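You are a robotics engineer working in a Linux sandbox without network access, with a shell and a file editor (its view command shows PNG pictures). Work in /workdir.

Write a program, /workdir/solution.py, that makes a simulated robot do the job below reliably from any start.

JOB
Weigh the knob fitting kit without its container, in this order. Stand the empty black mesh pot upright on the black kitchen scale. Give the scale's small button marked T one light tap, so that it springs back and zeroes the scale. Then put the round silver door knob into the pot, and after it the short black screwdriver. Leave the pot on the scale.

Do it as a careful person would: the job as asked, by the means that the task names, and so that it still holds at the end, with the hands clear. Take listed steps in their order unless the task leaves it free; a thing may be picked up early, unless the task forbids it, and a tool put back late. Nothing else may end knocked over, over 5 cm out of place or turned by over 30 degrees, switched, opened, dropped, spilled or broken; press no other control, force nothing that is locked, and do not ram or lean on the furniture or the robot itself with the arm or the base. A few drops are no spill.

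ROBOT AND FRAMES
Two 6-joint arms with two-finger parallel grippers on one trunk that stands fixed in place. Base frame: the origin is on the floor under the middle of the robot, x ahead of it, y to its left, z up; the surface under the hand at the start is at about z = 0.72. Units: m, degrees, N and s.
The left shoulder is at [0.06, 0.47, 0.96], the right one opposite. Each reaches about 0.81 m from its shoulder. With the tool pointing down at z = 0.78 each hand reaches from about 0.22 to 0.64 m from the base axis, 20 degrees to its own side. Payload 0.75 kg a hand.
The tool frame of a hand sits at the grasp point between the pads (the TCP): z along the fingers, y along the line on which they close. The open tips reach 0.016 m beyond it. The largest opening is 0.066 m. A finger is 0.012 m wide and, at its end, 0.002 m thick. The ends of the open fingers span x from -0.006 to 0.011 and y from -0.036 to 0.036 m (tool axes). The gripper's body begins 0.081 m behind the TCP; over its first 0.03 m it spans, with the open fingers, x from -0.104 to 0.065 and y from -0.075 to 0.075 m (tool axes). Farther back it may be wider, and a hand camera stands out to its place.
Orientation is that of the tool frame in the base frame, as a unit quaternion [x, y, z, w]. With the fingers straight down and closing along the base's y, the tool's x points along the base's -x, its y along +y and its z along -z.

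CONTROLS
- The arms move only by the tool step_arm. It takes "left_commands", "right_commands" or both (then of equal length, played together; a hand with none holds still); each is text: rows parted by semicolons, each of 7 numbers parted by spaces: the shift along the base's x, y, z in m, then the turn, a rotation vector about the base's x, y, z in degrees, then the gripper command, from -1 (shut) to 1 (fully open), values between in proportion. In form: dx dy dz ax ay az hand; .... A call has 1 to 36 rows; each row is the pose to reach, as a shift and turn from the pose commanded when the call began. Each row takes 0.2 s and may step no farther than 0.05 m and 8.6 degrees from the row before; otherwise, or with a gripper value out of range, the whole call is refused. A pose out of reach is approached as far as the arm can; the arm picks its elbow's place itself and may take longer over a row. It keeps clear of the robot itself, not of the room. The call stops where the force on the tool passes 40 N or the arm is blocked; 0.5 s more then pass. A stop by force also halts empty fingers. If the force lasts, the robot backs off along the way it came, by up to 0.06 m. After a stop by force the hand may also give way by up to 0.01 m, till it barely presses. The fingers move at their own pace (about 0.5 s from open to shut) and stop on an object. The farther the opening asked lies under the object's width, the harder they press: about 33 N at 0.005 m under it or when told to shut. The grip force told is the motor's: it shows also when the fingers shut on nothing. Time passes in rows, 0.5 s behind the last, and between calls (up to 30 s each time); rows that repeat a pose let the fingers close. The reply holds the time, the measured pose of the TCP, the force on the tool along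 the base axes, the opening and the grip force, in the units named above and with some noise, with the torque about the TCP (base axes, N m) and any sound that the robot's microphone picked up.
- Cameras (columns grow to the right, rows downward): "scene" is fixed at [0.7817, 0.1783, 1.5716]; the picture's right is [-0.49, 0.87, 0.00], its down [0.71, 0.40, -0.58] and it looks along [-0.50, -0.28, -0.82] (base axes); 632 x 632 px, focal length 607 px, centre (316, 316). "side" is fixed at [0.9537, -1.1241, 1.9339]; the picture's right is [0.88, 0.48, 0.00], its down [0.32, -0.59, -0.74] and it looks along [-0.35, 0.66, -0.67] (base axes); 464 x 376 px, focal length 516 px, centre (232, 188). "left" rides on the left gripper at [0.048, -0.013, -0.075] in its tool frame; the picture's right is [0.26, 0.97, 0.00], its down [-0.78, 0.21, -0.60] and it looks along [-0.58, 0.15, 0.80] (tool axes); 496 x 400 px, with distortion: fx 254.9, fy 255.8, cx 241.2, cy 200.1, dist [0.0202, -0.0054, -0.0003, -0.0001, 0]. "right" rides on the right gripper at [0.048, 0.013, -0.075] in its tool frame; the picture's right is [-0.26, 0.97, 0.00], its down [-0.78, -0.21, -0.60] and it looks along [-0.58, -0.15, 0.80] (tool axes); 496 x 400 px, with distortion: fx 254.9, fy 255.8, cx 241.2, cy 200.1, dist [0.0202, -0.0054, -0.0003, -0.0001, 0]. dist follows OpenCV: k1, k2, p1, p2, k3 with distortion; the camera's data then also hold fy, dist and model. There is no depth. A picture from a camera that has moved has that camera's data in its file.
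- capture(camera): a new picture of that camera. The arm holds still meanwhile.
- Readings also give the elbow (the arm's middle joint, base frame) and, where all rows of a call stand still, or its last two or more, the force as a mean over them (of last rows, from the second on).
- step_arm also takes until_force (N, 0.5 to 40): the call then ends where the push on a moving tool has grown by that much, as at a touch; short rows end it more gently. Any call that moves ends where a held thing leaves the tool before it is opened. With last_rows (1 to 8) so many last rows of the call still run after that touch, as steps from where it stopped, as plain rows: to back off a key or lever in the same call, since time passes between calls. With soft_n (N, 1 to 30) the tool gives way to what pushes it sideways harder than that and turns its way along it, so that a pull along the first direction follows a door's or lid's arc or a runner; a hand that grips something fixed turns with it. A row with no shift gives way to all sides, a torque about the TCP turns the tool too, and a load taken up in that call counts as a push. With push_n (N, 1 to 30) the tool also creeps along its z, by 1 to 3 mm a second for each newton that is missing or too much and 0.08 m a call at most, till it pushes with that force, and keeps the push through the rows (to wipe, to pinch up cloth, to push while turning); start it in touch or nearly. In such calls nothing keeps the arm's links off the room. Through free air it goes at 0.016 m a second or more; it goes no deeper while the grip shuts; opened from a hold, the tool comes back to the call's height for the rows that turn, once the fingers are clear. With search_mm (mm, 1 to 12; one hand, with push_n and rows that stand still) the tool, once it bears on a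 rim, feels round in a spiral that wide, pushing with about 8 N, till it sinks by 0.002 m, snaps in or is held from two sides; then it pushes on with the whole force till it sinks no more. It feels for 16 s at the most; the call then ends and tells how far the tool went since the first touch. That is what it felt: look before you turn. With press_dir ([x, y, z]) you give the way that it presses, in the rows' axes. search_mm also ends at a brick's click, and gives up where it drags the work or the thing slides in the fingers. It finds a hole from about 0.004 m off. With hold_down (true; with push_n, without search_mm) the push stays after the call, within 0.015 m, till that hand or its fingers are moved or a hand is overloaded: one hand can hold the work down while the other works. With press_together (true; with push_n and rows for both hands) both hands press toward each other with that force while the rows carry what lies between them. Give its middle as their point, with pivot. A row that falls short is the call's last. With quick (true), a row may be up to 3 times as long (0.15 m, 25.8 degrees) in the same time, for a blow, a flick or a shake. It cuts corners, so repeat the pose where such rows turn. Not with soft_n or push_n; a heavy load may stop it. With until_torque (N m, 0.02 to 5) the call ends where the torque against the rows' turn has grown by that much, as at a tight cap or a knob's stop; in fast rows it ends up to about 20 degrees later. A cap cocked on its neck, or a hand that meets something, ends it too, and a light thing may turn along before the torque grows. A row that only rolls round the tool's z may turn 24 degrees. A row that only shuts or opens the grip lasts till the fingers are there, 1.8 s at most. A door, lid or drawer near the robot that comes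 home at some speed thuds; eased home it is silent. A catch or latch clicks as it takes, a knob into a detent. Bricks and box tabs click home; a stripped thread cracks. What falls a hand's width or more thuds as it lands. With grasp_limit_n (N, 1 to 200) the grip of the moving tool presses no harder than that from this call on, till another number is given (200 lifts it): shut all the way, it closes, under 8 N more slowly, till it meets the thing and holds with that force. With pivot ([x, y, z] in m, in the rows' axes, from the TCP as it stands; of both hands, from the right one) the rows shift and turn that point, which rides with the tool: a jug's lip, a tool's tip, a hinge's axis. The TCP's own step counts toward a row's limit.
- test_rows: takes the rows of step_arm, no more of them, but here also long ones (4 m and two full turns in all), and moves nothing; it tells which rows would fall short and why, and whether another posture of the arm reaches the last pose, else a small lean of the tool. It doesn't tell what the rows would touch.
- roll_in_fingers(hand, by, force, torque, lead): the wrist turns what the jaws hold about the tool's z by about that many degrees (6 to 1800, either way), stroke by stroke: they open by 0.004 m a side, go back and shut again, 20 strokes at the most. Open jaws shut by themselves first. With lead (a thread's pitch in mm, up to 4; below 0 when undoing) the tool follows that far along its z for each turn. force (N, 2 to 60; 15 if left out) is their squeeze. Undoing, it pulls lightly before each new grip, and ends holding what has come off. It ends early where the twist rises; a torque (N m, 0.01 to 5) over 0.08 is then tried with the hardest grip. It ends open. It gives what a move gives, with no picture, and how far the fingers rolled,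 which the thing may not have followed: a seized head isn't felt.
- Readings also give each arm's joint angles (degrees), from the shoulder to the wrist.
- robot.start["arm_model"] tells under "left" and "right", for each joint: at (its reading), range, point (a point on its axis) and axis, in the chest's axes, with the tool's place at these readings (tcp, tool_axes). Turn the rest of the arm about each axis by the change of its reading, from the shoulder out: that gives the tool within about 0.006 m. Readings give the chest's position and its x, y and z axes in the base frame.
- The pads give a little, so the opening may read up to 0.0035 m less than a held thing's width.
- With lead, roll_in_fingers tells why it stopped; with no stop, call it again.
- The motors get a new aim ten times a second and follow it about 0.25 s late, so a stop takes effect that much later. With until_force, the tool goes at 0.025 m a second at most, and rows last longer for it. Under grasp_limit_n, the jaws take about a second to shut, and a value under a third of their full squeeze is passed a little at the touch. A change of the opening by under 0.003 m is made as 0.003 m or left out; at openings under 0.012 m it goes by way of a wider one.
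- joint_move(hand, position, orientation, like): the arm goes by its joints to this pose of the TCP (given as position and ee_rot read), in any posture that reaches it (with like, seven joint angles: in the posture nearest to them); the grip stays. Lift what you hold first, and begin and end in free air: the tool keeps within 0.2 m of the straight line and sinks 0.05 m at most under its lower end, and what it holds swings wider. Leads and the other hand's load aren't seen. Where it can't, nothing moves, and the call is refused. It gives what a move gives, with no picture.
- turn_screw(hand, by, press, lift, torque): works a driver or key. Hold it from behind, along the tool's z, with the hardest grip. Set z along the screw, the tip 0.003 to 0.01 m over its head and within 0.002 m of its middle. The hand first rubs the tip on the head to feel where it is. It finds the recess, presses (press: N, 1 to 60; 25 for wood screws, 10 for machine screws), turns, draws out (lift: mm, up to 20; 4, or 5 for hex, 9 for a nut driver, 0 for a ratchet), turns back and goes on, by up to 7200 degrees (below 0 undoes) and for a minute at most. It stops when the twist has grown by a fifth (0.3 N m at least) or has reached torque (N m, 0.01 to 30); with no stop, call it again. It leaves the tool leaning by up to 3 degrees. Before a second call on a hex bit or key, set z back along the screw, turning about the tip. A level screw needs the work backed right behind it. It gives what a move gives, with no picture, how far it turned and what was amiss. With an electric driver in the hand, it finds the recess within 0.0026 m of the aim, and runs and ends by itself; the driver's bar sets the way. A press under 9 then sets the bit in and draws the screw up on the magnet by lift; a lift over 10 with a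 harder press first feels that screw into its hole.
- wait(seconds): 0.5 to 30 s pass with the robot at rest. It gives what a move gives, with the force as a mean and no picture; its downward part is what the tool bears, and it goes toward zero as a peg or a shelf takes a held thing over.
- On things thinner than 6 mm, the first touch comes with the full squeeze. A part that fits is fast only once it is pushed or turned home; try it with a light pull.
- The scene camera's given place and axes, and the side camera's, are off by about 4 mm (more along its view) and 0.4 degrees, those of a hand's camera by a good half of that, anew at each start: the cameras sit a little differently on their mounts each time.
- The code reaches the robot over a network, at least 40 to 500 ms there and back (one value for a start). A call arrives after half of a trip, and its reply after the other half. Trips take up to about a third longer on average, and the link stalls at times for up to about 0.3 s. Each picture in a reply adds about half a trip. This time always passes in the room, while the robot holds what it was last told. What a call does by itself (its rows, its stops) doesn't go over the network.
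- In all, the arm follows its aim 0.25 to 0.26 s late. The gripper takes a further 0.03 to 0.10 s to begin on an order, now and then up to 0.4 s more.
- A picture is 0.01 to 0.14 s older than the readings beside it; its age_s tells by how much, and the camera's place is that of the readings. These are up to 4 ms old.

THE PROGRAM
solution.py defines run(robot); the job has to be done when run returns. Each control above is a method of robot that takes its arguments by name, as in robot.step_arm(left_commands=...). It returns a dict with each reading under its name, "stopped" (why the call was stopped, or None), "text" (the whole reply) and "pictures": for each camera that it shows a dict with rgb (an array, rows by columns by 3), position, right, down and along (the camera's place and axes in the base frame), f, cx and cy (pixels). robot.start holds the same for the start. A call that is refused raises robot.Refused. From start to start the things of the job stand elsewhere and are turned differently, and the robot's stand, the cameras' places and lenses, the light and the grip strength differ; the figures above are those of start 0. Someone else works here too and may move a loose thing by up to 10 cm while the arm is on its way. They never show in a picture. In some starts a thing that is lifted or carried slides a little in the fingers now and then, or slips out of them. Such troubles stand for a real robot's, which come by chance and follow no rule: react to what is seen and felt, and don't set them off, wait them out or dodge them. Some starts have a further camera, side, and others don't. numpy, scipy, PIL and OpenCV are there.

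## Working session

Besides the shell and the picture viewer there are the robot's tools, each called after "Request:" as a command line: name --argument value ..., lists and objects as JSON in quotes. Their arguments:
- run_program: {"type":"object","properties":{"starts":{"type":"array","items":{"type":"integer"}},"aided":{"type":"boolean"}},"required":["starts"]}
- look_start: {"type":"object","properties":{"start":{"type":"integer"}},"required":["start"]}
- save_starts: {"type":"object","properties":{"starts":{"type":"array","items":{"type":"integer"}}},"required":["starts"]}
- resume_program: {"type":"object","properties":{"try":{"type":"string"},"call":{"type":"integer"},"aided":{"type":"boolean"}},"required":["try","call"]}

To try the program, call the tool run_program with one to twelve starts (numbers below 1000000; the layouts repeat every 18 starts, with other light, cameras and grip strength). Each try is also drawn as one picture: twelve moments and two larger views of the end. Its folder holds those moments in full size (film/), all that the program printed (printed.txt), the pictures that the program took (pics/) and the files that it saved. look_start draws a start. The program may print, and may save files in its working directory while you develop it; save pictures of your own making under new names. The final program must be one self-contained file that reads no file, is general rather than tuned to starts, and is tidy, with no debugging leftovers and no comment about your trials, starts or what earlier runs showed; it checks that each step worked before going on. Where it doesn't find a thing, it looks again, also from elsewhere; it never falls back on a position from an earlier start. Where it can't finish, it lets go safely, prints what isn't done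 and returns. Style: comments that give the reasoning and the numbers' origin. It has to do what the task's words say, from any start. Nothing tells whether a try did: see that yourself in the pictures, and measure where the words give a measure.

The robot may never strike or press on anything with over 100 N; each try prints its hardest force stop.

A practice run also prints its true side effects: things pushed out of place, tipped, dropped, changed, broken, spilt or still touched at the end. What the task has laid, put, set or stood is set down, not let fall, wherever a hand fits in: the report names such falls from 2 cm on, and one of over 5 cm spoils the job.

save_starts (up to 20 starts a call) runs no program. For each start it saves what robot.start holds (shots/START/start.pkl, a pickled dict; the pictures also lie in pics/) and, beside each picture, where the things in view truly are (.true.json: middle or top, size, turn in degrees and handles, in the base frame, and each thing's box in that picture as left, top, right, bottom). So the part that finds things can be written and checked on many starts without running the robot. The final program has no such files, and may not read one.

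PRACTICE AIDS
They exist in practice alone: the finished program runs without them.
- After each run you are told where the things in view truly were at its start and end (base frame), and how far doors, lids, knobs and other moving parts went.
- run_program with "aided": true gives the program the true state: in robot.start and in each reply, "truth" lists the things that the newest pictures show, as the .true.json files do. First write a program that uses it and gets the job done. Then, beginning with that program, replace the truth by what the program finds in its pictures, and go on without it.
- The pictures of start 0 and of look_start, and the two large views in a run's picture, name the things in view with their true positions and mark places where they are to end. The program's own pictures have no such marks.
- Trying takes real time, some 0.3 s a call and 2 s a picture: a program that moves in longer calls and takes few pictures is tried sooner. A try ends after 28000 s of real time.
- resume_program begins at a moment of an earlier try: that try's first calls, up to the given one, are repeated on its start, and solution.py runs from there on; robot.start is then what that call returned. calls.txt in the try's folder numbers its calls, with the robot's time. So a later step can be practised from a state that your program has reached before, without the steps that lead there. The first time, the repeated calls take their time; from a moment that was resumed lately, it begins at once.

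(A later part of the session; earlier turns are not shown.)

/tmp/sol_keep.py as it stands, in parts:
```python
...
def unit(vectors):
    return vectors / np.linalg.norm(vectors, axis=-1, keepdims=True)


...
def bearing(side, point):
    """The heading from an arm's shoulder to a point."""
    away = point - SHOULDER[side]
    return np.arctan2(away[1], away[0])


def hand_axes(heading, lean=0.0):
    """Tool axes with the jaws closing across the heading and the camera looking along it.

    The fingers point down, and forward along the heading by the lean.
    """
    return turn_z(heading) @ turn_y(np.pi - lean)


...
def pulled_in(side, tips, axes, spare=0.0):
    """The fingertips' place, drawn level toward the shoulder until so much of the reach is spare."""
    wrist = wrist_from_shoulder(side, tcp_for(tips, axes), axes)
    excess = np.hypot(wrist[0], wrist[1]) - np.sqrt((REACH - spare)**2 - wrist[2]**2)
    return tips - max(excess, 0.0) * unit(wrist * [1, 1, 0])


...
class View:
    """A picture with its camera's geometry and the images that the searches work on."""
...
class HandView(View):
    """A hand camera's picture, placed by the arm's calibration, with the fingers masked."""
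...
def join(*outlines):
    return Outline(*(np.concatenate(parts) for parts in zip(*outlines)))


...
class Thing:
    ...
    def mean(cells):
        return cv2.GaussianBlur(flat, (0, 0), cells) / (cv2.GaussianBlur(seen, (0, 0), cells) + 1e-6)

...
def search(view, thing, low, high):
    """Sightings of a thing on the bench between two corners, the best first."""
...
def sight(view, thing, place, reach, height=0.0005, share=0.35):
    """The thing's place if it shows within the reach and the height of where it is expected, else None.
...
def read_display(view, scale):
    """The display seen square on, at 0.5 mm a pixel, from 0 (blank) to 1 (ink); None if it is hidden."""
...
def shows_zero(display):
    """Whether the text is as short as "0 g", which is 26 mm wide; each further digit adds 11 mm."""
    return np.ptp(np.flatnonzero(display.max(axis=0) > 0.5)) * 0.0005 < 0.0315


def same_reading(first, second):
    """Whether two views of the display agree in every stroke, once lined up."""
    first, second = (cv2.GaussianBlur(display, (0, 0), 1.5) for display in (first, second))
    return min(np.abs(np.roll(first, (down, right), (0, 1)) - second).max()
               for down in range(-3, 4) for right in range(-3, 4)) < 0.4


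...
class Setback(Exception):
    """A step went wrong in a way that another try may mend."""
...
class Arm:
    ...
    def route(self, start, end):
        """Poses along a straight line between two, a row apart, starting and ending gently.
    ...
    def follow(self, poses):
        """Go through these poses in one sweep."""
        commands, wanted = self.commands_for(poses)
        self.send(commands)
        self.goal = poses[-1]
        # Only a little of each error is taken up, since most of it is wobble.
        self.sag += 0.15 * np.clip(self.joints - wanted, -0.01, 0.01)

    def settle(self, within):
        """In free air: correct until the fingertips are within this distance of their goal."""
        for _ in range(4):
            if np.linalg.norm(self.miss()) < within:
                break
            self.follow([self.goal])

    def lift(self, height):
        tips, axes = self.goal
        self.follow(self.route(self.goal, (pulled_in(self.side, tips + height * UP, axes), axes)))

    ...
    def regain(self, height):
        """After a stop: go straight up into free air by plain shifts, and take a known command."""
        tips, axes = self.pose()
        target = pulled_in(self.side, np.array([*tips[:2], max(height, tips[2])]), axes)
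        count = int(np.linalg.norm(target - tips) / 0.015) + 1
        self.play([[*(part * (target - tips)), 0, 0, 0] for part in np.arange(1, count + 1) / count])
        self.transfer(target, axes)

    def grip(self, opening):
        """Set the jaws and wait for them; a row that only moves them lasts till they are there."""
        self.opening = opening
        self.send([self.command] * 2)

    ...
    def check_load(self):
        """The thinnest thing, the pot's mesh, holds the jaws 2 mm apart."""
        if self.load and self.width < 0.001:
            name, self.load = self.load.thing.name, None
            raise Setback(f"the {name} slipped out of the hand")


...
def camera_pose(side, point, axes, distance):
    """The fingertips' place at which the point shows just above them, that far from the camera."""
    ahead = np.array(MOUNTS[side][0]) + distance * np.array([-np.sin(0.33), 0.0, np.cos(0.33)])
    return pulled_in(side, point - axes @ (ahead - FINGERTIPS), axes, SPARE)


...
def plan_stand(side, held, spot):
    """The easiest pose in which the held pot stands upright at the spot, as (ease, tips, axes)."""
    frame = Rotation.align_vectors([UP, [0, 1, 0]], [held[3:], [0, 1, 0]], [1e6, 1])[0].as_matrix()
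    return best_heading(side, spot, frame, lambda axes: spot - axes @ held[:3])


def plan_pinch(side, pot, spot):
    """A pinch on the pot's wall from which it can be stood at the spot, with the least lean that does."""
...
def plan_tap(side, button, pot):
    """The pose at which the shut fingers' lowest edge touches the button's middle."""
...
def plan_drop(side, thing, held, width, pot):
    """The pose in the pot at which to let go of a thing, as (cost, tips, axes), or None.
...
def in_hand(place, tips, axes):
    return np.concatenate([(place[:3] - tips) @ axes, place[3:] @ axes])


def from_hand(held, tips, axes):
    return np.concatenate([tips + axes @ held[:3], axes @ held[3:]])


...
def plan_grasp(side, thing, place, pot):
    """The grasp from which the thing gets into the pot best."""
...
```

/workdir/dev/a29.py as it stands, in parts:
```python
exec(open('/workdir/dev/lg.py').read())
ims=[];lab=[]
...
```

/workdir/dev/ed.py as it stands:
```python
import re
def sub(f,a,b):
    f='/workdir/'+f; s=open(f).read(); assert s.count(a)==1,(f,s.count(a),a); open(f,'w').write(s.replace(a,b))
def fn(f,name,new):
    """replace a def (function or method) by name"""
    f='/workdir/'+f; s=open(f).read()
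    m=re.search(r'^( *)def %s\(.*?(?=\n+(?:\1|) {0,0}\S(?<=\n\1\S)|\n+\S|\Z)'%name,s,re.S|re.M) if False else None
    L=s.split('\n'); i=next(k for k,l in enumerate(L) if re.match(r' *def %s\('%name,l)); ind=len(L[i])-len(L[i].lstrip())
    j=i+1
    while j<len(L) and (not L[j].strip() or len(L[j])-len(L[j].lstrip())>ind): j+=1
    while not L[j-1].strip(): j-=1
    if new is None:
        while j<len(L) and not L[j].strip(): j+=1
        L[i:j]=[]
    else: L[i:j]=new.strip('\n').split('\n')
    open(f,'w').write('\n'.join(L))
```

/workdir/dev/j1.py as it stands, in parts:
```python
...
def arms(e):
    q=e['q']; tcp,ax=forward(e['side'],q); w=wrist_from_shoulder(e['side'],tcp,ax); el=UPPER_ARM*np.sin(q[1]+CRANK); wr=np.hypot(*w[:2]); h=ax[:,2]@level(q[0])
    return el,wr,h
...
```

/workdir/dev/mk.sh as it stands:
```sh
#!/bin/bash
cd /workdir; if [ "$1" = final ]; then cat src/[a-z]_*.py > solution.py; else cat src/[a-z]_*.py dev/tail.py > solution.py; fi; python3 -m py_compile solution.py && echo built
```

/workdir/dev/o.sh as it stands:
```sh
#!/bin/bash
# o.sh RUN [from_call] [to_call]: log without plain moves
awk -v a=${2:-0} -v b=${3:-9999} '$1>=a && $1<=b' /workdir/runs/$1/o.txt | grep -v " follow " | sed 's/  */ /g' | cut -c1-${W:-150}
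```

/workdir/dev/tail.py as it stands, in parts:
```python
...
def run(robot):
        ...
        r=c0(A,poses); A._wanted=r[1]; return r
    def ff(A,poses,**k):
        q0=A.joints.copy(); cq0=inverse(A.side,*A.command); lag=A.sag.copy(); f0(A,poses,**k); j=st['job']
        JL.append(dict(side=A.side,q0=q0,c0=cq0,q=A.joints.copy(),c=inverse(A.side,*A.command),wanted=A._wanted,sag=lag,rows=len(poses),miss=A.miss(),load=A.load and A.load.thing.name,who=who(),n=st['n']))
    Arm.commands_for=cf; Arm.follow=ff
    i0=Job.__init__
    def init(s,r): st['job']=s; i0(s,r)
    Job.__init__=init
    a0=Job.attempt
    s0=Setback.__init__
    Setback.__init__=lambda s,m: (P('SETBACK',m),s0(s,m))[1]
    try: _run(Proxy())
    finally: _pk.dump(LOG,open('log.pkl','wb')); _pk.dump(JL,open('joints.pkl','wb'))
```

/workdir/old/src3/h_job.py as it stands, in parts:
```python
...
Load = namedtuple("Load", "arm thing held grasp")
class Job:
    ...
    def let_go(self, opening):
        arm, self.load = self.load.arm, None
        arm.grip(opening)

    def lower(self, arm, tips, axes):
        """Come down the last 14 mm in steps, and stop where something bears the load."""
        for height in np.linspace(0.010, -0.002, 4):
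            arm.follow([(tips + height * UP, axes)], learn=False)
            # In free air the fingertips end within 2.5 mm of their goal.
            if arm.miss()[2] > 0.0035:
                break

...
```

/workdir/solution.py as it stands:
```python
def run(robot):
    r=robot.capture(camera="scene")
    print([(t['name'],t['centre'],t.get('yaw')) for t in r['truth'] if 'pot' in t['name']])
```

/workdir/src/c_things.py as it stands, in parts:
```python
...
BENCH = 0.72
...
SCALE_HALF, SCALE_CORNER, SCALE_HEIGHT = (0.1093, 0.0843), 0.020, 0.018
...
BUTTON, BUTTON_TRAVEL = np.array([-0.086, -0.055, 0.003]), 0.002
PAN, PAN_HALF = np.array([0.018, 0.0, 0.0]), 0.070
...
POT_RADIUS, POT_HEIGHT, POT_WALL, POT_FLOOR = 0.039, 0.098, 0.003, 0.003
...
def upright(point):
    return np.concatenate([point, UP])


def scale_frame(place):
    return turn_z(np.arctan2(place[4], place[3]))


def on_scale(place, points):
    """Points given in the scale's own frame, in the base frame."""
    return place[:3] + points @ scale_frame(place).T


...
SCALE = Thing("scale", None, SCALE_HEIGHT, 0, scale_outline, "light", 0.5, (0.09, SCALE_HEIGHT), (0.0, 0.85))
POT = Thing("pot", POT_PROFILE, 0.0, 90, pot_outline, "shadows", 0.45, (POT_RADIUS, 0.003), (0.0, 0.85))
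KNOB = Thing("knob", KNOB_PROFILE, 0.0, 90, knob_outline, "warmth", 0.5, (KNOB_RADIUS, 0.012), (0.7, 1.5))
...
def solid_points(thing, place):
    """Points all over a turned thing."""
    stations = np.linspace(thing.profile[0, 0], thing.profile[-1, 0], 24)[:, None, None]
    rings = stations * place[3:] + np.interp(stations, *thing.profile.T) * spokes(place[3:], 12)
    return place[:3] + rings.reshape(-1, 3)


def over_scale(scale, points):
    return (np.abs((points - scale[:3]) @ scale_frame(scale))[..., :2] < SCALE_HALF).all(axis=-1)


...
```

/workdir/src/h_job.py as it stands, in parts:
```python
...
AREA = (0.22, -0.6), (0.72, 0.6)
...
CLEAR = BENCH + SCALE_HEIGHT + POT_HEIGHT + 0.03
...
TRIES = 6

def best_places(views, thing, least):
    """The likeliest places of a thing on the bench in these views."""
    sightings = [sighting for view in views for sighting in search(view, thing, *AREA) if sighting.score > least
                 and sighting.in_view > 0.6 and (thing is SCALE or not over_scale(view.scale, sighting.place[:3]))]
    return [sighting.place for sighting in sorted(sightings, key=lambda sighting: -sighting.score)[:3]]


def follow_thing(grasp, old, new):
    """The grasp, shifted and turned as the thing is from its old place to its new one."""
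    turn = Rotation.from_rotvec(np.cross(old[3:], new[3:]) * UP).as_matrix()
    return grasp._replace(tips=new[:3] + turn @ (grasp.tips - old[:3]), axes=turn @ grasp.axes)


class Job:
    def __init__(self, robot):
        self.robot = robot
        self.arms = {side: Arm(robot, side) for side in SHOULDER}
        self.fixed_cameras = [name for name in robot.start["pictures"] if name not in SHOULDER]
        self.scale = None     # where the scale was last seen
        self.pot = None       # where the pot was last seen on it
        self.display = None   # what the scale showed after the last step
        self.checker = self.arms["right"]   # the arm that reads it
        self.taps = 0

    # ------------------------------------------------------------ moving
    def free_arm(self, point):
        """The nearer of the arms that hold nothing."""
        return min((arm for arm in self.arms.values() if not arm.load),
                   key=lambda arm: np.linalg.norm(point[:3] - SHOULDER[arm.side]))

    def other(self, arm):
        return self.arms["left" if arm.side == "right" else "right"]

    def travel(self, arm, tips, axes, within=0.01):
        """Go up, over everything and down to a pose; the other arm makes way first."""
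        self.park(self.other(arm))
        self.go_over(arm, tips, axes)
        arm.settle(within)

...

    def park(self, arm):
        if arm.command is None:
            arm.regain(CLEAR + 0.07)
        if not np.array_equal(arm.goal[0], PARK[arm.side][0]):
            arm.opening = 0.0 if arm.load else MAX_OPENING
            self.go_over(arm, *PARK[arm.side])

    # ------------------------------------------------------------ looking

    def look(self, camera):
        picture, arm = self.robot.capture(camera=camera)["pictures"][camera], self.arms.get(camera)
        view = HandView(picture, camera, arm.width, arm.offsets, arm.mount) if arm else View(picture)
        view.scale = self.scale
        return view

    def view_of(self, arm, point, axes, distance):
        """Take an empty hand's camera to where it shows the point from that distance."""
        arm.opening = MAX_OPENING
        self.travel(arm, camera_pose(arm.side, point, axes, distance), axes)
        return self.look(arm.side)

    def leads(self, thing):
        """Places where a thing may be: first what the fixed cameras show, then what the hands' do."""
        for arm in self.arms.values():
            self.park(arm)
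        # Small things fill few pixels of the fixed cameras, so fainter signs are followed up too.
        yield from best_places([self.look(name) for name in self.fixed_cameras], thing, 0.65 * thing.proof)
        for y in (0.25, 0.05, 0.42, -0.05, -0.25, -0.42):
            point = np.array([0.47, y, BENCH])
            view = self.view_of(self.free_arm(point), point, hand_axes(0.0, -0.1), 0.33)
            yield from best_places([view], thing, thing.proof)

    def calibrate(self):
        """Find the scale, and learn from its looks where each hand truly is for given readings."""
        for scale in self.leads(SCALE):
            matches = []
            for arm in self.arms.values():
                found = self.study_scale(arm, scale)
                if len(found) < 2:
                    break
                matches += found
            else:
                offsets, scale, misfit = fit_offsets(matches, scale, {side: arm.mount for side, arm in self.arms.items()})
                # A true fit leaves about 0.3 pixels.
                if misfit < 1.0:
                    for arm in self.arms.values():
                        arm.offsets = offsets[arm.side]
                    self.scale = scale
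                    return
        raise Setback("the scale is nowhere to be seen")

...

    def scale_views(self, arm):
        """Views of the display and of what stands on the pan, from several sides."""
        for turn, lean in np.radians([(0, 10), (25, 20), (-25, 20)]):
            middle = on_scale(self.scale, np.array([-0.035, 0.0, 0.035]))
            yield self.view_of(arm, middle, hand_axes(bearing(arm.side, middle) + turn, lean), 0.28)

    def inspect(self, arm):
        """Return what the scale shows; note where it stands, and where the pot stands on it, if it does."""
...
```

```bash
cd /workdir && cp /tmp/sol_keep.py solution.py; grep -B6 "left the tool\|slipped" runs/01[013]*/o.txt | grep -v SETBACK | sed 's/  */ /g' | cut -c1-150; for s in 13 15; do echo "== $s"; dev/o.sh 013_start$s 24 140 | grep -v " pic \|shows_zero\|search"; done
```

```text
runs/010_start2/o.txt- 90 129.5 grip 0.0 -> 5.0 miss [-0.5 0.1 -1.2] 
runs/010_start2/o.txt- 91 131.0 follow l 4 rows miss [-3.7 2.7 -9.1] w5.0 take 
runs/010_start2/o.txt- 92 131.9 follow l 1 rows miss [-0.9 0.5 -2.7] w5.0 take 
runs/010_start2/o.txt- 93 131.9 pic 33 left measure_load<take<put_in<attempt
runs/010_start2/o.txt- 93 131.9 refine screwdriver s0.36 v0.31 [-0.1 0.2 -0.6] a3 tilt8 
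runs/010_start2/o.txt- 93 131.9 plan_drop lean 45 fall 12 
runs/010_start2/o.txt: 94 134.7 STOPPED travel stopped in row 5 (left hand): the held thing left the tool; the commanded pose is now the measured one
--
runs/013_start11/o.txt- 98 189.9 follow l 1 rows miss [ 3. -0.6 0.2] w50.0 take 
runs/013_start11/o.txt- 99 190.7 follow l 1 rows miss [ 2.6 0.5 -0.4] w50.0 take 
runs/013_start11/o.txt-100 191.6 follow l 1 rows miss [ 0. 0.5 -0.9] w50.0 take 
runs/013_start11/o.txt-101 192.8 grip 0.0 -> 34.3 miss [-0.8 0.8 -2.3] 
runs/013_start11/o.txt-102 193.8 follow l 2 rows miss [0.9 0.8 0.4] w34.3 take 
runs/013_start11/o.txt-102 193.8 plan_drop lean 57 fall 28 
runs/013_start11/o.txt:103 196.3 STOPPED travel<carry<put_in stopped in row 8 (left hand): the held thing left the tool; the commanded pose is now the
--
runs/013_start13/o.txt- 95 198.7 follow l 1 rows miss [-0.2 0.3 -0.6] w50.5 take 
runs/013_start13/o.txt- 96 199.6 follow l 1 rows miss [-0.1 -0.1 0.1] w50.5 take 
runs/013_start13/o.txt- 97 200.6 follow l 1 rows miss [ 0.6 -1.1 -0. ] w50.5 take 
runs/013_start13/o.txt- 98 201.9 grip 0.0 -> 33.9 miss [ 1.3 -1.7 -0.4] 
runs/013_start13/o.txt- 99 203.1 follow l 2 rows miss [ 1.3 -1.7 3.3] w35.1 take 
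runs/013_start13/o.txt- 99 203.1 plan_drop lean 57 fall 28 
runs/013_start13/o.txt:100 204.4 STOPPED travel<carry<put_in stopped in row 1 (left hand): the held thing left the tool; the commanded pose is now the
== 13
 27 68.9 sight pot s0.96 v1.00 [-0.7 0.5 -0.5] a0 tilt0 [close_in] 
 27 68.9 plan_pinch lean 0 width 3.0 
 29 72.3 sight pot s0.94 v0.63 [-0.6 0.8 -1.2] a0 tilt0 [close_in] 
 36 80.1 grip 0.0 -> 3.9 miss [ 0.3 0.7 -0.5] 
 39 85.8 sight scale s0.93 v1.00 [ 2.9 0.8 -0.9] a0 tilt0 [carry] 
 45 91.9 lower STALL 
 46 93.3 grip 32.0 -> 31.8 miss [ 0.4 0.4 -0.7] 
 49 98.1 sight scale s1.00 v0.93 [ 0.1 0.2 -0.2] a0 tilt0 [inspect] 
 49 98.1 sight pot s0.68 v1.00 [ 0.8 0.9 -0.8] a0 tilt0 [inspect] 
 52 108.2 SOUND tap click
 56 125.3 sight scale s0.88 v0.93 [-0.5 0.1 -0.3] a0 tilt0 [inspect] 
 56 125.3 sight pot s0.63 v1.00 [-0.7 -1.2 -0.9] a0 tilt0 [inspect] 
 61 140.3 sight knob s0.99 v1.00 [ 1.4 -0.3 0. ] a0 tilt0 [close_in] 
 61 140.3 plan_grasp lean 18 width 15.8 (0.7s)
 63 144.6 sight knob s0.91 v1.00 [ 0.4 -0.3 0.1] a0 tilt0 [close_in] 
 70 152.5 grip 0.0 -> 13.9 miss [ 0.5 0.4 -1.1] 
 71 153.6 plan_drop lean 30 fall 48 
 73 158.5 sight pot s0.49 v0.98 [ 2.1 14.5 -6. ] a0 tilt0 [carry] 
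 81 167.4 grip 18.9 -> 18.8 miss [ 1.3 -0.5 0.6] 
 84 171.9 sight scale s0.87 v0.97 [-0.6 -0.3 -0.6] a0 tilt0 [inspect] 
 84 171.9 sight pot s0.60 v1.00 [-0.2 -1. -1.1] a0 tilt0 [inspect] 
 84 171.9 same_reading False 
 89 188.9 sight screwdriver s0.82 v1.00 [-1.2 1.2 0.4] a1 tilt0 [close_in] 
 89 188.9 plan_grasp lean 8 width 34.3 
 91 193.8 sight screwdriver s0.77 v0.67 [-0.5 1. -3.2] a0 tilt0 [close_in] (0.6s)
 98 201.9 grip 0.0 -> 33.9 miss [ 1.3 -1.7 -0.4] 
 99 203.1 plan_drop lean 57 fall 28 
100 204.4 STOPPED travel<carry<put_in stopped in row 1 (left hand): the held thing left the tool; the commanded pose is now the measured one
100 204.4 SETBACK the left arm stopped in row 1 (left hand): the held thing left the tool; the commanded pose is now the measured one
104 212.0 sight scale s0.88 v0.96 [-0.5 0.2 -0.2] a0 tilt0 [inspect] 
104 212.0 sight pot s0.64 v1.00 [-0.5 -0.5 -0.4] a0 tilt0 [inspect] 
104 212.0 same_reading True 
109 229.0 sight screwdriver s0.76 v1.00 [ 4.4 -2.4 -0.5] a1 tilt22 [close_in] 
109 229.0 plan_grasp lean 8 width 34.3 
111 234.2 sight screwdriver s0.69 v0.67 [ 2. -1.1 0. ] a2 tilt22 [close_in] 
118 242.6 grip 0.0 -> 34.6 miss [ 1.4 0.3 -0.6] 
119 243.8 plan_drop lean 57 fall 28 
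122 250.3 sight pot s0.67 v0.98 [ 1.6 10.7 -4.3] a0 tilt0 [carry] 
131 260.1 grip 39.2 -> 39.2 miss [ 0.2 0.4 -2.5] 
134 267.2 sight scale s0.87 v0.95 [-0.4 -0.3 -0.4] a0 tilt0 [inspect] 
134 267.2 sight pot s0.63 v1.00 [ 0. -1.3 -0.9] a0 tilt0 [inspect] 
134 267.2 same_reading False 
== 15
 27 65.9 sight pot s0.99 v1.00 [ 2.8 0.5 -0.2] a0 tilt0 [close_in] 
 27 65.9 plan_pinch lean 10 width 3.0 
 29 69.0 sight pot s0.96 v0.60 [1.5 0.7 1.6] a0 tilt0 [close_in] 
 36 75.9 grip 0.0 -> 3.1 miss [ 0.8 0.5 -0.4] 
 39 81.4 sight scale s0.89 v0.95 [-2.5 2.1 -2. ] a0 tilt0 [carry] 
 45 87.3 grip 32.0 -> 32.0 miss [ 0.3 0.9 -0.5] 
 48 92.2 sight scale s0.99 v0.98 [-0. 0.2 -0.7] a0 tilt0 [inspect] 
 48 92.2 sight pot s0.72 v1.00 [ 0. 1. -0.8] a0 tilt0 [inspect] 
 51 101.2 SOUND tap click
 55 117.3 sight scale s0.87 v0.93 [0.2 0.1 0.7] a0 tilt0 [inspect] 
 55 117.3 sight pot s0.65 v1.00 [ 0.2 -0.4 1.1] a0 tilt0 [inspect] 
 60 131.5 sight knob s0.98 v1.00 [-1.5 -0.6 -0.5] a0 tilt0 [close_in] 
 60 131.5 plan_grasp lean 6 width 15.8 (0.7s)
 62 137.2 sight knob s0.92 v1.00 [-1.1 0.4 2.2] a0 tilt0 [close_in] 
 69 144.1 grip 0.0 -> 14.3 miss [-0.5 0.8 -0.3] 
 70 145.1 plan_drop lean 27 fall 46 
 72 150.5 sight pot s0.50 v1.00 [ 3.3 1.8 -4.9] a0 tilt0 [carry] 
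 80 158.6 grip 19.3 -> 19.2 miss [ 0.2 -0.6 1.2] 
 83 162.9 sight scale s0.89 v0.94 [ 0. -0. 0.] a0 tilt0 [inspect] 
 83 162.9 sight pot s0.67 v1.00 [ 1.1 -0.3 -0.1] a0 tilt0 [inspect] 
 83 162.9 same_reading False 
 88 179.3 sight screwdriver s0.82 v1.00 [ 0.9 -2. -0. ] a0 tilt0 [close_in] 
 88 179.3 plan_grasp lean 6 width 34.3 
 90 183.5 sight screwdriver s0.72 v0.67 [ 1.9 1.2 -6.8] a0 tilt0 [close_in] (0.5s)
101 194.5 grip 0.0 -> 33.3 miss [-1.2 -2.2 1.7] 
102 195.6 plan_drop lean 54 fall 29 
107 205.0 sight pot s0.58 v1.00 [ 4.7 4.9 -6. ] a0 tilt0 [carry] 
116 213.8 grip 38.3 -> 38.5 miss [-0.9 1. -3.2] 
119 220.7 sight scale s0.88 v0.94 [ 0.2 -0. -0.1] a0 tilt0 [inspect] 
119 220.7 sight pot s0.67 v1.00 [ 0.8 -0.2 0.2] a0 tilt0 [inspect] 
119 220.7 same_reading False 
```

```bash
cd /workdir && cat > solution.py <<'E'
import numpy as np
from scipy.spatial.transform import Rotation as R
np.set_printoptions(precision=1,suppress=True)
def run(robot):
    def show(tag,r):
        c=robot.capture(camera="left")
        t=[t for t in c['truth'] if 'stubby' in t['name']]
        ax=R.from_quat(r['left_ee_rot']).as_matrix()
        print(tag,r['time_s'],'w%.1f f%.0f'%(r['left_grip_width']*1e3,r['left_finger_force']),'z%.0f'%(r['left_position'][2]*1e3),(np.array(t[0]['centre'])-r['left_position'])@ax*1e3 if t else None,t and (t[0]['yaw'],t[0].get('tilt')),r['stopped'])
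    show('start',robot.start)
    for k in range(3): show('wait',robot.wait(seconds=1.5))
    for k in range(6):
        r=robot.step_arm(left_commands="0 0 0.01 0 0 0 -1;0 0 0.02 0 0 0 -1"); show('up',r)
        if r['stopped']: break
E
```

```text
(no output)
```

Request:
resume_program --try "013_start13" --call 99 --aided true

```text
start 13: the program ran to its end; ended at 213 s after 9 calls; force stops 0; side effects: none; picture: runs/016_start13/film.png
truly, at the start (base frame, m): pen pot middle [0.45, -0.355, 0.769], turned -45.0 degrees; kitchen scale pan top [0.418, -0.1, 0.738], turned -90.0 degrees; kitchen scale tare button middle [0.314, -0.155, 0.739], slid to -0.0 (shut 0.0, open 0.002); spare door knob middle [0.488, 0.128, 0.734], turned -179.0 degrees; stubby screwdriver middle [0.392, 0.167, 0.736], turned 154.0 degrees; kitchen scale middle [0.4, -0.1, 0.729], turned -90.0 degrees
truly, at the end (base frame, m): pen pot middle [0.408, -0.078, 0.787], turned -16.0 degrees; kitchen scale pan top [0.418, -0.1, 0.738], turned -90.0 degrees; kitchen scale tare button middle [0.314, -0.155, 0.739], slid to -0.0 (shut 0.0, open 0.002); spare door knob middle [0.41, -0.083, 0.756], turned 176.0 degrees; stubby screwdriver middle [0.393, 0.158, 0.736], turned 157.0 degrees; screwdriver battery middle [0.621, 0.31, 0.741], turned 8.0 degrees; kitchen scale middle [0.4, -0.1, 0.729], turned -90.0 degrees; padded batten middle [0.7, 0.045, 0.743], turned -91.0 degrees; cordless screwdriver middle [0.61, 0.386, 0.741], turned 8.0 degrees; padded batten middle [0.7, -0.315, 0.743], turned -89.0 degrees; left door panel middle [0.696, -0.225, 0.78], turned 1.0 degrees
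truly, parts that move: kitchen scale tare button slides from 0 (shut) to 2 (open) mm: -0 at the start, -0 to -0 on the way, -0 at the end
start 203.1 w35.1 f0 z761 [29.   6.7 24.8] (153.0, 34) None
wait 205.7 w0.0 f18 z769 [31.4  7.5 32.2] (154.0, 34) None
wait 208.3 w0.0 f18 z769 [30.9  7.4 33.2] (155.0, 34) None
wait 210.9 w0.0 f19 z769 [31.1  5.9 33.5] (157.0, 33) None
up 212.4 w0.0 f19 z769 [30.3 -3.1 35.5] (157.0, 1) stopped in row 1 (left hand): the held thing left the tool; the commanded pose is now the measured one
```

```bash
cd /workdir && python3 - <<'E'
import sys; sys.path.insert(0,'/workdir/dev')
from ed import *
H='src/h_job.py'
sub('src/c_things.py','"shadows", 0.45,','"shadows", 0.4,')
s=open(H).read(); i=s.index('    # ------------------------------------------------------------ looking'); j=s.index('    def calibrate(self):'); k=s.index('    def scale_views(self, arm):')
open(H,'w').write(s[:i]+'''    # ------------------------------------------------------------ looking

    def look(self, camera):
        picture, arm = self.robot.capture(camera=camera)["pictures"][camera], self.arms.get(camera)
        view = HandView(picture, camera, arm.width, arm.offsets, arm.mount) if arm else View(picture)
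        view.scale = self.scale
        return view

    def view_of(self, arm, point, axes, distance):
        """Take an empty hand's camera to where it shows the point from that distance."""
        arm.opening = MAX_OPENING
        self.travel(arm, camera_pose(arm.side, point, axes, distance), axes)
        return self.look(arm.side)

    def leads(self, thing):
        """Places where a thing may be: first what the fixed cameras show, then what the hands' do."""
        if thing is POT and self.pot is not None:
            yield self.pot
        for arm in self.arms.values():
            self.park(arm)
        # Small things fill few pixels of the fixed cameras, so fainter signs are followed up too.
        yield from best_places([self.look(name) for name in self.fixed_cameras], thing, 0.65 * thing.proof)
        for y in (0.25, 0.05, 0.42, -0.05, -0.25, -0.42):
            point = np.array([0.47, y, BENCH])
            view = self.view_of(self.free_arm(point), point, hand_axes(0.0, -0.1), 0.33)
            yield from best_places([view], thing, thing.proof)

'''+s[j:k]+'''    def inspect(self):
        """Return what the scale shows; note where it stands, and where the pot stands on it, if it does."""
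        arm, display = self.other(self.checker) if self.checker.load else self.checker, None
        for turn, lean in np.radians([(0, 10), (25, 20), (-25, 20)]):
            middle = on_scale(self.scale, np.array([-0.035, 0.0, 0.035]))
            view = self.view_of(arm, middle, hand_axes(bearing(arm.side, middle) + turn, lean), 0.28)
            scale = sight(view, SCALE, self.scale, 0.01, height=0.003)
            if scale is None:
                scale = next(iter(best_places([view], SCALE, SCALE.proof)), None)
            if scale is None:
                continue
            self.scale = view.scale = scale
            self.pot = sight(view, POT, upright(scale[:3]), SCALE_HALF[0])
            reading = read_display(view, scale)
            display = display if reading is None else reading
            if display is not None and self.pot is not None:
                break
        if display is None:
            raise Setback("the scale can't be read")
        return display

    def pot_on_pan(self):
        return self.pot is not None and (np.abs((self.pot[:3] - on_scale(self.scale, PAN)) @ scale_frame(self.scale))
                                         < PAN_HALF - POT_RADIUS + 0.003).all()

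    def undisturbed(self, arm):
        """Whether the pot, or the bare scale, is still in its place: someone may move it at any time.

        The working hand's camera is too near or hidden by its load, so the waiting hand looks.
        """
        thing, place = (SCALE, self.scale) if self.pot is None else (POT, self.pot)
        # If it missed the thing before and a close look found it unmoved, its view is of no use.
        if self.alarm is not None and np.linalg.norm(self.alarm - place) < 0.005:
            return True
        seen = sight(self.look(self.other(arm).side), thing, place, 0.02, height=0.003) is not None
        self.alarm = None if seen else place
        return seen

    # ------------------------------------------------------------ taking

    def spot(self):
        """Where the pot is to stand: in the pan's middle, or as near it as the left arm can fill it well."""
        middle = on_scale(self.scale, PAN)
        toward = (SHOULDER["left"] - middle) * [1, 1, 0]
        return middle + np.clip(np.linalg.norm(toward) - 0.63, 0.0, 0.025) * unit(toward)

    def close_in(self, thing, place):
        """Follow a lead until the open hand hovers over the thing: (arm, grasp, place), or None."""
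        for _ in range(5):
            arm = self.free_arm((place[:3] + self.spot()) / 2 if thing is POT else place)
            ground = self.scale[2] if over_scale(self.scale, place[:3]) else BENCH
            place = np.array([*place[:2], ground + thing.height, *place[3:]])
            middle = np.array([*place[:2], ground + (POT_HEIGHT / 2 if thing is POT else thing.blob[1])])
            view = self.view_of(arm, middle, hand_axes(bearing(arm.side, middle), 0.1), 0.26)
            seen = sight(view, thing, place, 0.02, share=0.7)
            if seen is None:
                # It may have been moved; what shows at a picture's edge is first looked at squarely.
                place = next(iter(best_places([view], thing, thing.proof)), None)
                if place is None:
                    return None
                continue
            place = seen
            grasp = plan_pinch(arm.side, place, self.spot()) if thing is POT else plan_grasp(arm.side, thing, place, self.pot)
            arm.opening = grasp.opening
            self.travel(arm, grasp.tips + HOVER * UP, grasp.axes, 0.004)
            seen = sight(self.look(arm.side), thing, place, 0.01, height=0.003)
            if seen is not None:
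                return arm, follow_thing(grasp, place, seen), seen
        return None

    def take(self, thing):
        """Find a thing and lift it, unless a hand holds it already; returns that arm."""
        for arm in self.arms.values():
            if arm.load and arm.load.thing is thing:
                return arm
        found = next(filter(None, (self.close_in(thing, place) for place in self.leads(thing))), None)
        if found is None:
            raise Setback(f"the {thing.name} is nowhere to be seen")
        arm, grasp, place = found
        arm.follow([(grasp.tips + HOVER * UP, grasp.axes)])
        if not arm.lower(grasp.tips):
            raise Setback(f"the fingers met something over the {thing.name}")
        arm.settle(0.0025)
        arm.grip(0.0)
        # The pads give by up to 3.5 mm.
        if not max(grasp.width - 0.006, 0.001) < arm.width < grasp.width + 0.005:
            arm.grip(grasp.opening)
            arm.lift(HOVER)
            raise Setback(f"the fingers missed the {thing.name}")
        arm.load = Load(thing, in_hand(place, grasp.tips, grasp.axes), grasp)
        arm.lift(0.02)
        arm.check_load()
        return arm

    # ------------------------------------------------------------ the steps and their checks

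    def stand_pot(self):
        arm = self.take(POT)
        self.pot = None
        _, tips, axes = plan_stand(arm.side, arm.load.held, self.spot())
        self.travel(arm, tips + 0.03 * UP, axes, 0.004)
        if not self.undisturbed(arm):
            raise Setback("the scale has been moved")
        arm.check_load()
        # The goal lies 3 mm low, so that the pot touches down even if the hand ends high.
        arm.lower(tips - 0.003 * UP)
        arm.let_go(arm.load.grasp.opening)
        arm.lift(HOVER)

    def pot_stands(self):
        self.display = self.inspect()
        return self.pot_on_pan() and not shows_zero(self.display)

    def weigh(self):
        """What the scale shows with the pot on its pan. If that has been moved off it, it is stood back."""
        display = self.inspect()
        if not self.pot_on_pan():
            self.stand_pot()
            self.alarm, display = None, self.inspect()
        if not self.pot_on_pan():
            raise Setback("the pot isn't on the scale's pan")
        return display

    def tap(self):
        """Give the button one short dip of the shut fingers."""
        button = on_scale(self.scale, BUTTON)
        arm = self.free_arm(button)
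        # The other hand will fill the pot, so it is the one that has to know best where that stands.
        self.checker = self.other(arm)
        tips, axes = plan_tap(arm.side, button, self.pot)
        arm.opening = 0.0
        over = pulled_in(arm.side, tips + POT_HEIGHT * UP, axes)
        self.travel(arm, over, axes, 0.004)
        ready = arm.lower(tips + 0.009 * UP) and self.undisturbed(arm)
        if ready:
            arm.settle(0.0015)
            # The arm gives 1 mm for 2 N, so 3.5 mm beyond the button's travel are a push of about 7 N.
            depth = BUTTON_TRAVEL + 0.0035 + 0.001 * self.taps
            self.taps += 1
            arm.follow([(tips + height * UP, axes) for height in (0.005, 0.001, -depth / 2, -depth, -depth, 0.006, 0.02)])
        arm.follow(arm.route(arm.goal, (over, axes)))
        if not ready:
            raise Setback("the pot has been moved")

    def zeroed(self):
        self.display = self.weigh()
        return shows_zero(self.display)

    def put_in(self, thing):
        arm = self.checker = self.take(thing)
        drop = plan_drop(arm.side, thing, arm.load.held, arm.width, self.pot)
        if drop is None:
            raise Setback(f"the {thing.name} can't be got into the pot")
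        _, tips, axes = drop
        # The load's lowest end enters through the middle of the rim, from 2 cm over it.
        load = solid_points(thing, from_hand(arm.load.held, tips, axes))
        lowest = load[load[:, 2] < load[:, 2].min() + 0.006]
        entry = tips + self.pot[:3] + (POT_HEIGHT + 0.02) * UP - [*lowest[:, :2].mean(axis=0), lowest[:, 2].min()]
        entry = pulled_in(arm.side, entry, axes)
        self.travel(arm, entry, axes, 0.004)
        if not self.undisturbed(arm):
            raise Setback("the pot has been moved")
        arm.check_load()
        # A touch more than 25 mm under the rim is on the pot's floor or on what lies there.
        inside = (arm.lower(tips) or arm.goal[0][2] < entry[2] - 0.045) and self.undisturbed(arm)
        if inside:
            arm.let_go(arm.width + RELEASE)
        arm.follow(arm.route(arm.goal, (entry, axes)))
        if not inside:
            raise Setback(f"the {thing.name} didn't get into the pot")

    def weight_added(self):
        before, self.display = self.display, self.weigh()
        return not any(arm.load for arm in self.arms.values()) and not same_reading(before, self.display)

    def finish(self):
        """Put back what a hand still holds, and take both hands clear."""
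        for arm in self.arms.values():
            if arm.load:
                grasp = arm.load.grasp
                self.travel(arm, grasp.tips + HOVER * UP, grasp.axes)
                arm.lower(grasp.tips)
                arm.let_go(grasp.opening)
                arm.lift(HOVER)
            self.park(arm)

    def attempt(self, act, check=None):
        """Act until the check holds; tells what kept it from holding, or None."""
        self.alarm = None
        for again in range(TRIES):
            try:
                for arm in self.arms.values():
                    if arm.command is None:
                        arm.regain(CLEAR + 0.07)
                    if arm.width < 0.001:
                        arm.load = None
                # An act that was cut short may have done its work all the same.
                if again and check and check():
                    return None
                act()
                if check is None or check():
                    return None
                raise Setback("the scale doesn't show it")
            except (Setback, self.robot.Refused) as setback:
                trouble = str(setback)
        return trouble


'''+s[s.index('def run(robot):'):])
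sub(H,"        self.taps = 0\n","        self.alarm = None     # where the waiting hand last missed the pot or the scale\n        self.taps = 0\n")
fn(H,'best_places','''
def best_places(views, thing, least):
    """The three likeliest places of a thing on the bench in these views."""
    sightings = [sighting for view in views for sighting in search(view, thing, *AREA) if sighting.score > least
                 and (thing is SCALE or not over_scale(view.scale, sighting.place[:3]))]
    places = []
    for sighting in sorted(sightings, key=lambda sighting: -sighting.score):
        # The fixed cameras differ by up to 2 cm on where a thing is.
        if all(np.linalg.norm(sighting.place[:3] - place[:3]) > 0.025 for place in places):
            places.append(sighting.place)
    return places[:3]
''')
sub('dev/tail.py',"    a0=Job.attempt\n","")
E
dev/mk.sh
cat > dev/sum.py <<'E'
# one-line summaries of tries
import sys,pickle,glob,re,numpy as np
for d in sorted(sum([glob.glob('/workdir/runs/'+p) for p in sys.argv[1].split()],[])):
    o=open(d+'/o.txt').read().split('\n'); pr=open(d+'/printed.txt').read().strip()
    print('==',d.split('/')[-1],'calls',o[-2].split()[0],'clicks',sum('click' in l for l in o),pr)
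    for l in o:
        if 'SETBACK' in l or 'REFUSED' in l or 'FAILED' in l or ('SOUND' in l and 'click' not in l) or 'NONE' in l: print('   ',re.sub(' +',' ',l)[:130])
    sc={}
    for l in o:
        m=re.search(r'sight (\w+) s([\d.]+).*\[(\w+)\]',l)
        if m: sc.setdefault(m[1][:3]+'/'+m[3][:4],[]).append(float(m[2]))
    print('    min',' '.join('%s %.2f'%(k,min(v)) for k,v in sc.items()))
E
```

```text
built
```

Request:
run_program --starts '[16,18,19,20,21,22]' --aided true

```text
start 16: the program ran to its end; ended at 278 s after 152 calls; force stops 0; side effects: none; picture: runs/017_start16/film.png
truly, at the start (base frame, m): pen pot middle [0.559, -0.325, 0.769], turned 151.0 degrees; kitchen scale pan top [0.518, -0.05, 0.738], turned -90.0 degrees; kitchen scale tare button middle [0.414, -0.105, 0.739], slid to -0.0 (shut 0.0, open 0.002); spare door knob middle [0.511, 0.211, 0.734], turned 131.0 degrees; stubby screwdriver middle [0.583, 0.291, 0.736], turned 154.0 degrees; kitchen scale middle [0.5, -0.05, 0.729], turned -90.0 degrees
truly, at the end (base frame, m): pen pot middle [0.508, -0.031, 0.787], turned 149.0 degrees; kitchen scale pan top [0.518, -0.05, 0.738], turned -90.0 degrees; kitchen scale tare button middle [0.414, -0.105, 0.739], slid to -0.0 (shut 0.0, open 0.002); spare door knob middle [0.522, -0.044, 0.756], turned 160.0 degrees; stubby screwdriver middle [0.506, -0.025, 0.781], turned 102.0 degrees; cordless screwdriver middle [0.711, 0.436, 0.741], turned 8.0 degrees; screwdriver battery middle [0.721, 0.36, 0.741], turned 8.0 degrees
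truly, parts that move: kitchen scale tare button slides from 0 (shut) to 2 (open) mm: -0 at the start, -0 to -0 on the way, -0 at the end; screwdriver reverse button slides from 0 (shut) to 3 (open) mm: -0 at the start, -0 to -0 on the way, -0 at the end; screwdriver forward button slides from 0 (shut) to 3 (open) mm: -0 at the start, -0 to -0 on the way, -0 at the end; left door release clip turns from 0 (shut) to 16 (open) degrees: -0 at the start, -0 to -0 on the way, -0 at the end; screwdriver bit holder turns from 0 (shut) to 360 (open) degrees: 0 at the start, 0 to 0 on the way, 0 at the end

start 18: the program ran to its end; ended at 310 s after 152 calls; force stops 0; side effects: none; picture: runs/017_start18/film.png
truly, at the start (base frame, m): pen pot middle [0.513, -0.312, 0.769], turned -76.0 degrees; kitchen scale pan top [0.468, -0.1, 0.738], turned -90.0 degrees; kitchen scale tare button middle [0.364, -0.155, 0.739], slid to -0.0 (shut 0.0, open 0.002); spare door knob middle [0.522, 0.129, 0.734], turned 124.0 degrees; stubby screwdriver middle [0.395, 0.149, 0.736], turned -160.0 degrees; kitchen scale middle [0.45, -0.1, 0.729], turned -90.0 degrees; left door panel middle [0.746, -0.225, 0.78], turned 1.0 degrees; padded batten middle [0.75, -0.315, 0.743], turned -89.0 degrees
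truly, at the end (base frame, m): pen pot middle [0.457, -0.083, 0.787], turned -82.0 degrees; kitchen scale pan top [0.468, -0.1, 0.738], turned -90.0 degrees; kitchen scale tare button middle [0.364, -0.155, 0.739], slid to -0.0 (shut 0.0, open 0.002); spare door knob middle [0.467, -0.095, 0.756], turned 62.0 degrees; stubby screwdriver middle [0.457, -0.077, 0.781], turned 92.0 degrees; cordless screwdriver middle [0.66, 0.386, 0.741], turned 8.0 degrees; screwdriver battery middle [0.671, 0.31, 0.741], turned 8.0 degrees; kitchen scale middle [0.45, -0.1, 0.729], turned -90.0 degrees; sponge middle [0.45, 0.74, 0.736]
truly, parts that move: kitchen scale tare button slides from 0 (shut) to 2 (open) mm: -0 at the start, -0 to -0 on the way, -0 at the end; screwdriver bit holder turns from 0 (shut) to 360 (open) degrees: 0 at the start, 0 to 0 on the way, 0 at the end; screwdriver reverse button slides from 0 (shut) to 3 (open) mm: -0 at the start, -0 to -0 on the way, -0 at the end; screwdriver forward button slides from 0 (shut) to 3 (open) mm: -0 at the start, -0 to -0 on the way, -0 at the end; left door release clip turns from 0 (shut) to 16 (open) degrees: -0 at the start, -0 to -0 on the way, -0 at the end

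start 19: the program ran to its end; ended at 338 s after 156 calls; force stops 0; side effects: none; picture: runs/017_start19/film.png
truly, at the start (base frame, m): pen pot middle [0.447, -0.16, 0.769], turned 10.0 degrees; kitchen scale pan top [0.468, 0.0, 0.738], turned -90.0 degrees; kitchen scale tare button middle [0.364, -0.055, 0.739], slid to -0.0 (shut 0.0, open 0.002); spare door knob middle [0.358, 0.274, 0.734], turned -78.0 degrees; stubby screwdriver middle [0.496, 0.202, 0.736], turned 42.0 degrees; kitchen scale middle [0.45, 0.0, 0.729], turned -90.0 degrees; screwdriver battery middle [0.671, 0.41, 0.741], turned 8.0 degrees
truly, at the end (base frame, m): pen pot middle [0.471, 0.001, 0.787], turned -24.0 degrees; kitchen scale pan top [0.468, 0.0, 0.738], turned -90.0 degrees; kitchen scale tare button middle [0.364, -0.055, 0.739], slid to -0.0 (shut 0.0, open 0.002); spare door knob middle [0.468, 0.008, 0.756], turned -93.0 degrees; stubby screwdriver middle [0.465, -0.003, 0.782], turned -172.0 degrees; screwdriver battery middle [0.671, 0.41, 0.741], turned 8.0 degrees; cordless screwdriver middle [0.66, 0.486, 0.741], turned 8.0 degrees; left door release clip middle [0.772, -0.515, 0.812], turned to -0.0 degrees (shut 0.0, open 16.0)
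truly, parts that move: kitchen scale tare button slides from 0 (shut) to 2 (open) mm: -0 at the start, -0 to -0 on the way, -0 at the end; screwdriver bit holder turns from 0 (shut) to 360 (open) degrees: 0 at the start, 0 to 0 on the way, 0 at the end; left door release clip turns from 0 (shut) to 16 (open) degrees: -0 at the start, -0 to -0 on the way, -0 at the end; screwdriver reverse button slides from 0 (shut) to 3 (open) mm: -0 at the start, -0 to -0 on the way, -0 at the end; screwdriver forward button slides from 0 (shut) to 3 (open) mm: -0 at the start, -0 to -0 on the way, -0 at the end

start 20: the program ran to its end; ended at 293 s after 141 calls; force stops 0; side effects: none; picture: runs/017_start20/film.png
truly, at the start (base frame, m): pen pot middle [0.391, -0.299, 0.769], turned -30.0 degrees; kitchen scale pan top [0.468, -0.1, 0.738], turned -90.0 degrees; kitchen scale tare button middle [0.364, -0.155, 0.739], slid to -0.0 (shut 0.0, open 0.002); spare door knob middle [0.396, 0.099, 0.734], turned -78.0 degrees; stubby screwdriver middle [0.498, 0.168, 0.736], turned -100.0 degrees; kitchen scale middle [0.45, -0.1, 0.729], turned -90.0 degrees
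truly, at the end (base frame, m): pen pot middle [0.453, -0.081, 0.787], turned -44.0 degrees; kitchen scale pan top [0.468, -0.1, 0.738], turned -90.0 degrees; kitchen scale tare button middle [0.364, -0.155, 0.739], slid to -0.0 (shut 0.0, open 0.002); spare door knob middle [0.438, -0.067, 0.754], turned 89.0 degrees; stubby screwdriver middle [0.46, -0.085, 0.79], turned 161.0 degrees; screwdriver reverse button middle [0.657, 0.409, 0.763], slid to -0.0 (shut 0.0, open 0.003); screwdriver forward button middle [0.654, 0.43, 0.763], slid to -0.0 (shut 0.0, open 0.003); cordless screwdriver middle [0.66, 0.386, 0.741], turned 8.0 degrees; screwdriver battery middle [0.671, 0.31, 0.741], turned 8.0 degrees; kitchen scale middle [0.45, -0.1, 0.729], turned -90.0 degrees; sponge middle [0.45, 0.74, 0.736]
truly, parts that move: kitchen scale tare button slides from 0 (shut) to 2 (open) mm: -0 at the start, -0 to -0 on the way, -0 at the end; screwdriver reverse button slides from 0 (shut) to 3 (open) mm: -0 at the start, -0 to -0 on the way, -0 at the end; screwdriver forward button slides from 0 (shut) to 3 (open) mm: -0 at the start, -0 to -0 on the way, -0 at the end; screwdriver bit holder turns from 0 (shut) to 360 (open) degrees: 0 at the start, 0 to 0 on the way, 0 at the end

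start 21: the program ran to its end; ended at 321 s after 144 calls; force stops 0; side effects: none; picture: runs/017_start21/film.png
truly, at the start (base frame, m): pen pot middle [0.445, -0.189, 0.769], turned -102.0 degrees; kitchen scale pan top [0.468, 0.0, 0.738], turned -90.0 degrees; kitchen scale tare button middle [0.364, -0.055, 0.739], slid to -0.0 (shut 0.0, open 0.002); spare door knob middle [0.361, 0.203, 0.734], turned 148.0 degrees; stubby screwdriver middle [0.416, 0.304, 0.736], turned -123.0 degrees; kitchen scale middle [0.45, 0.0, 0.729], turned -90.0 degrees
truly, at the end (base frame, m): pen pot middle [0.465, -0.009, 0.787], turned -146.0 degrees; kitchen scale pan top [0.468, 0.0, 0.738], turned -90.0 degrees; kitchen scale tare button middle [0.364, -0.055, 0.739], slid to -0.0 (shut 0.0, open 0.002); spare door knob middle [0.465, -0.016, 0.756], turned -173.0 degrees; stubby screwdriver middle [0.465, -0.003, 0.782], turned 84.0 degrees; screwdriver battery middle [0.671, 0.41, 0.741], turned 8.0 degrees; cordless screwdriver middle [0.66, 0.486, 0.741], turned 8.0 degrees; left door release clip middle [0.772, -0.515, 0.812], turned to -0.0 degrees (shut 0.0, open 16.0)
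truly, parts that move: kitchen scale tare button slides from 0 (shut) to 2 (open) mm: -0 at the start, -0 to -0 on the way, -0 at the end; screwdriver forward button slides from 0 (shut) to 3 (open) mm: -0 at the start, -0 to -0 on the way, -0 at the end; left door release clip turns from 0 (shut) to 16 (open) degrees: -0 at the start, -0 to -0 on the way, -0 at the end; screwdriver reverse button slides from 0 (shut) to 3 (open) mm: -0 at the start, -0 to -0 on the way, -0 at the end; screwdriver bit holder turns from 0 (shut) to 360 (open) degrees: 0 at the start, 0 to 0 on the way, 0 at the end

start 22: the program ran to its end; ended at 285 s after 157 calls; force stops 0; side effects: none; picture: runs/017_start22/film.png
truly, at the start (base frame, m): pen pot middle [0.549, -0.177, 0.769], turned -118.0 degrees; kitchen scale pan top [0.518, 0.0, 0.738], turned -90.0 degrees; kitchen scale tare button middle [0.414, -0.055, 0.739], slid to -0.0 (shut 0.0, open 0.002); spare door knob middle [0.496, 0.216, 0.734], turned 30.0 degrees; stubby screwdriver middle [0.572, 0.288, 0.736], turned -178.0 degrees; kitchen scale middle [0.5, 0.0, 0.729], turned -90.0 degrees
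truly, at the end (base frame, m): pen pot middle [0.504, 0.019, 0.787], turned -148.0 degrees; kitchen scale pan top [0.518, 0.0, 0.738], turned -90.0 degrees; kitchen scale tare button middle [0.414, -0.055, 0.739], slid to -0.0 (shut 0.0, open 0.002); spare door knob middle [0.51, 0.015, 0.756], turned 41.0 degrees; stubby screwdriver middle [0.501, 0.026, 0.782], turned 71.0 degrees; screwdriver battery middle [0.721, 0.41, 0.741], turned 8.0 degrees; cordless screwdriver middle [0.711, 0.486, 0.741], turned 8.0 degrees
truly, parts that move: kitchen scale tare button slides from 0 (shut) to 2 (open) mm: -0 at the start, -0 to -0 on the way, -0 at the end; screwdriver bit holder turns from 0 (shut) to 360 (open) degrees: 0 at the start, 0 to 0 on the way, 0 at the end; screwdriver reverse button slides from 0 (shut) to 3 (open) mm: -0 at the start, -0 to -0 on the way, -0 at the end; screwdriver forward button slides from 0 (shut) to 3 (open) mm: -0 at the start, -0 to -0 on the way, -0 at the end; left door release clip turns from 0 (shut) to 16 (open) degrees: -0 at the start, -0 to -0 on the way, -0 at the end
```

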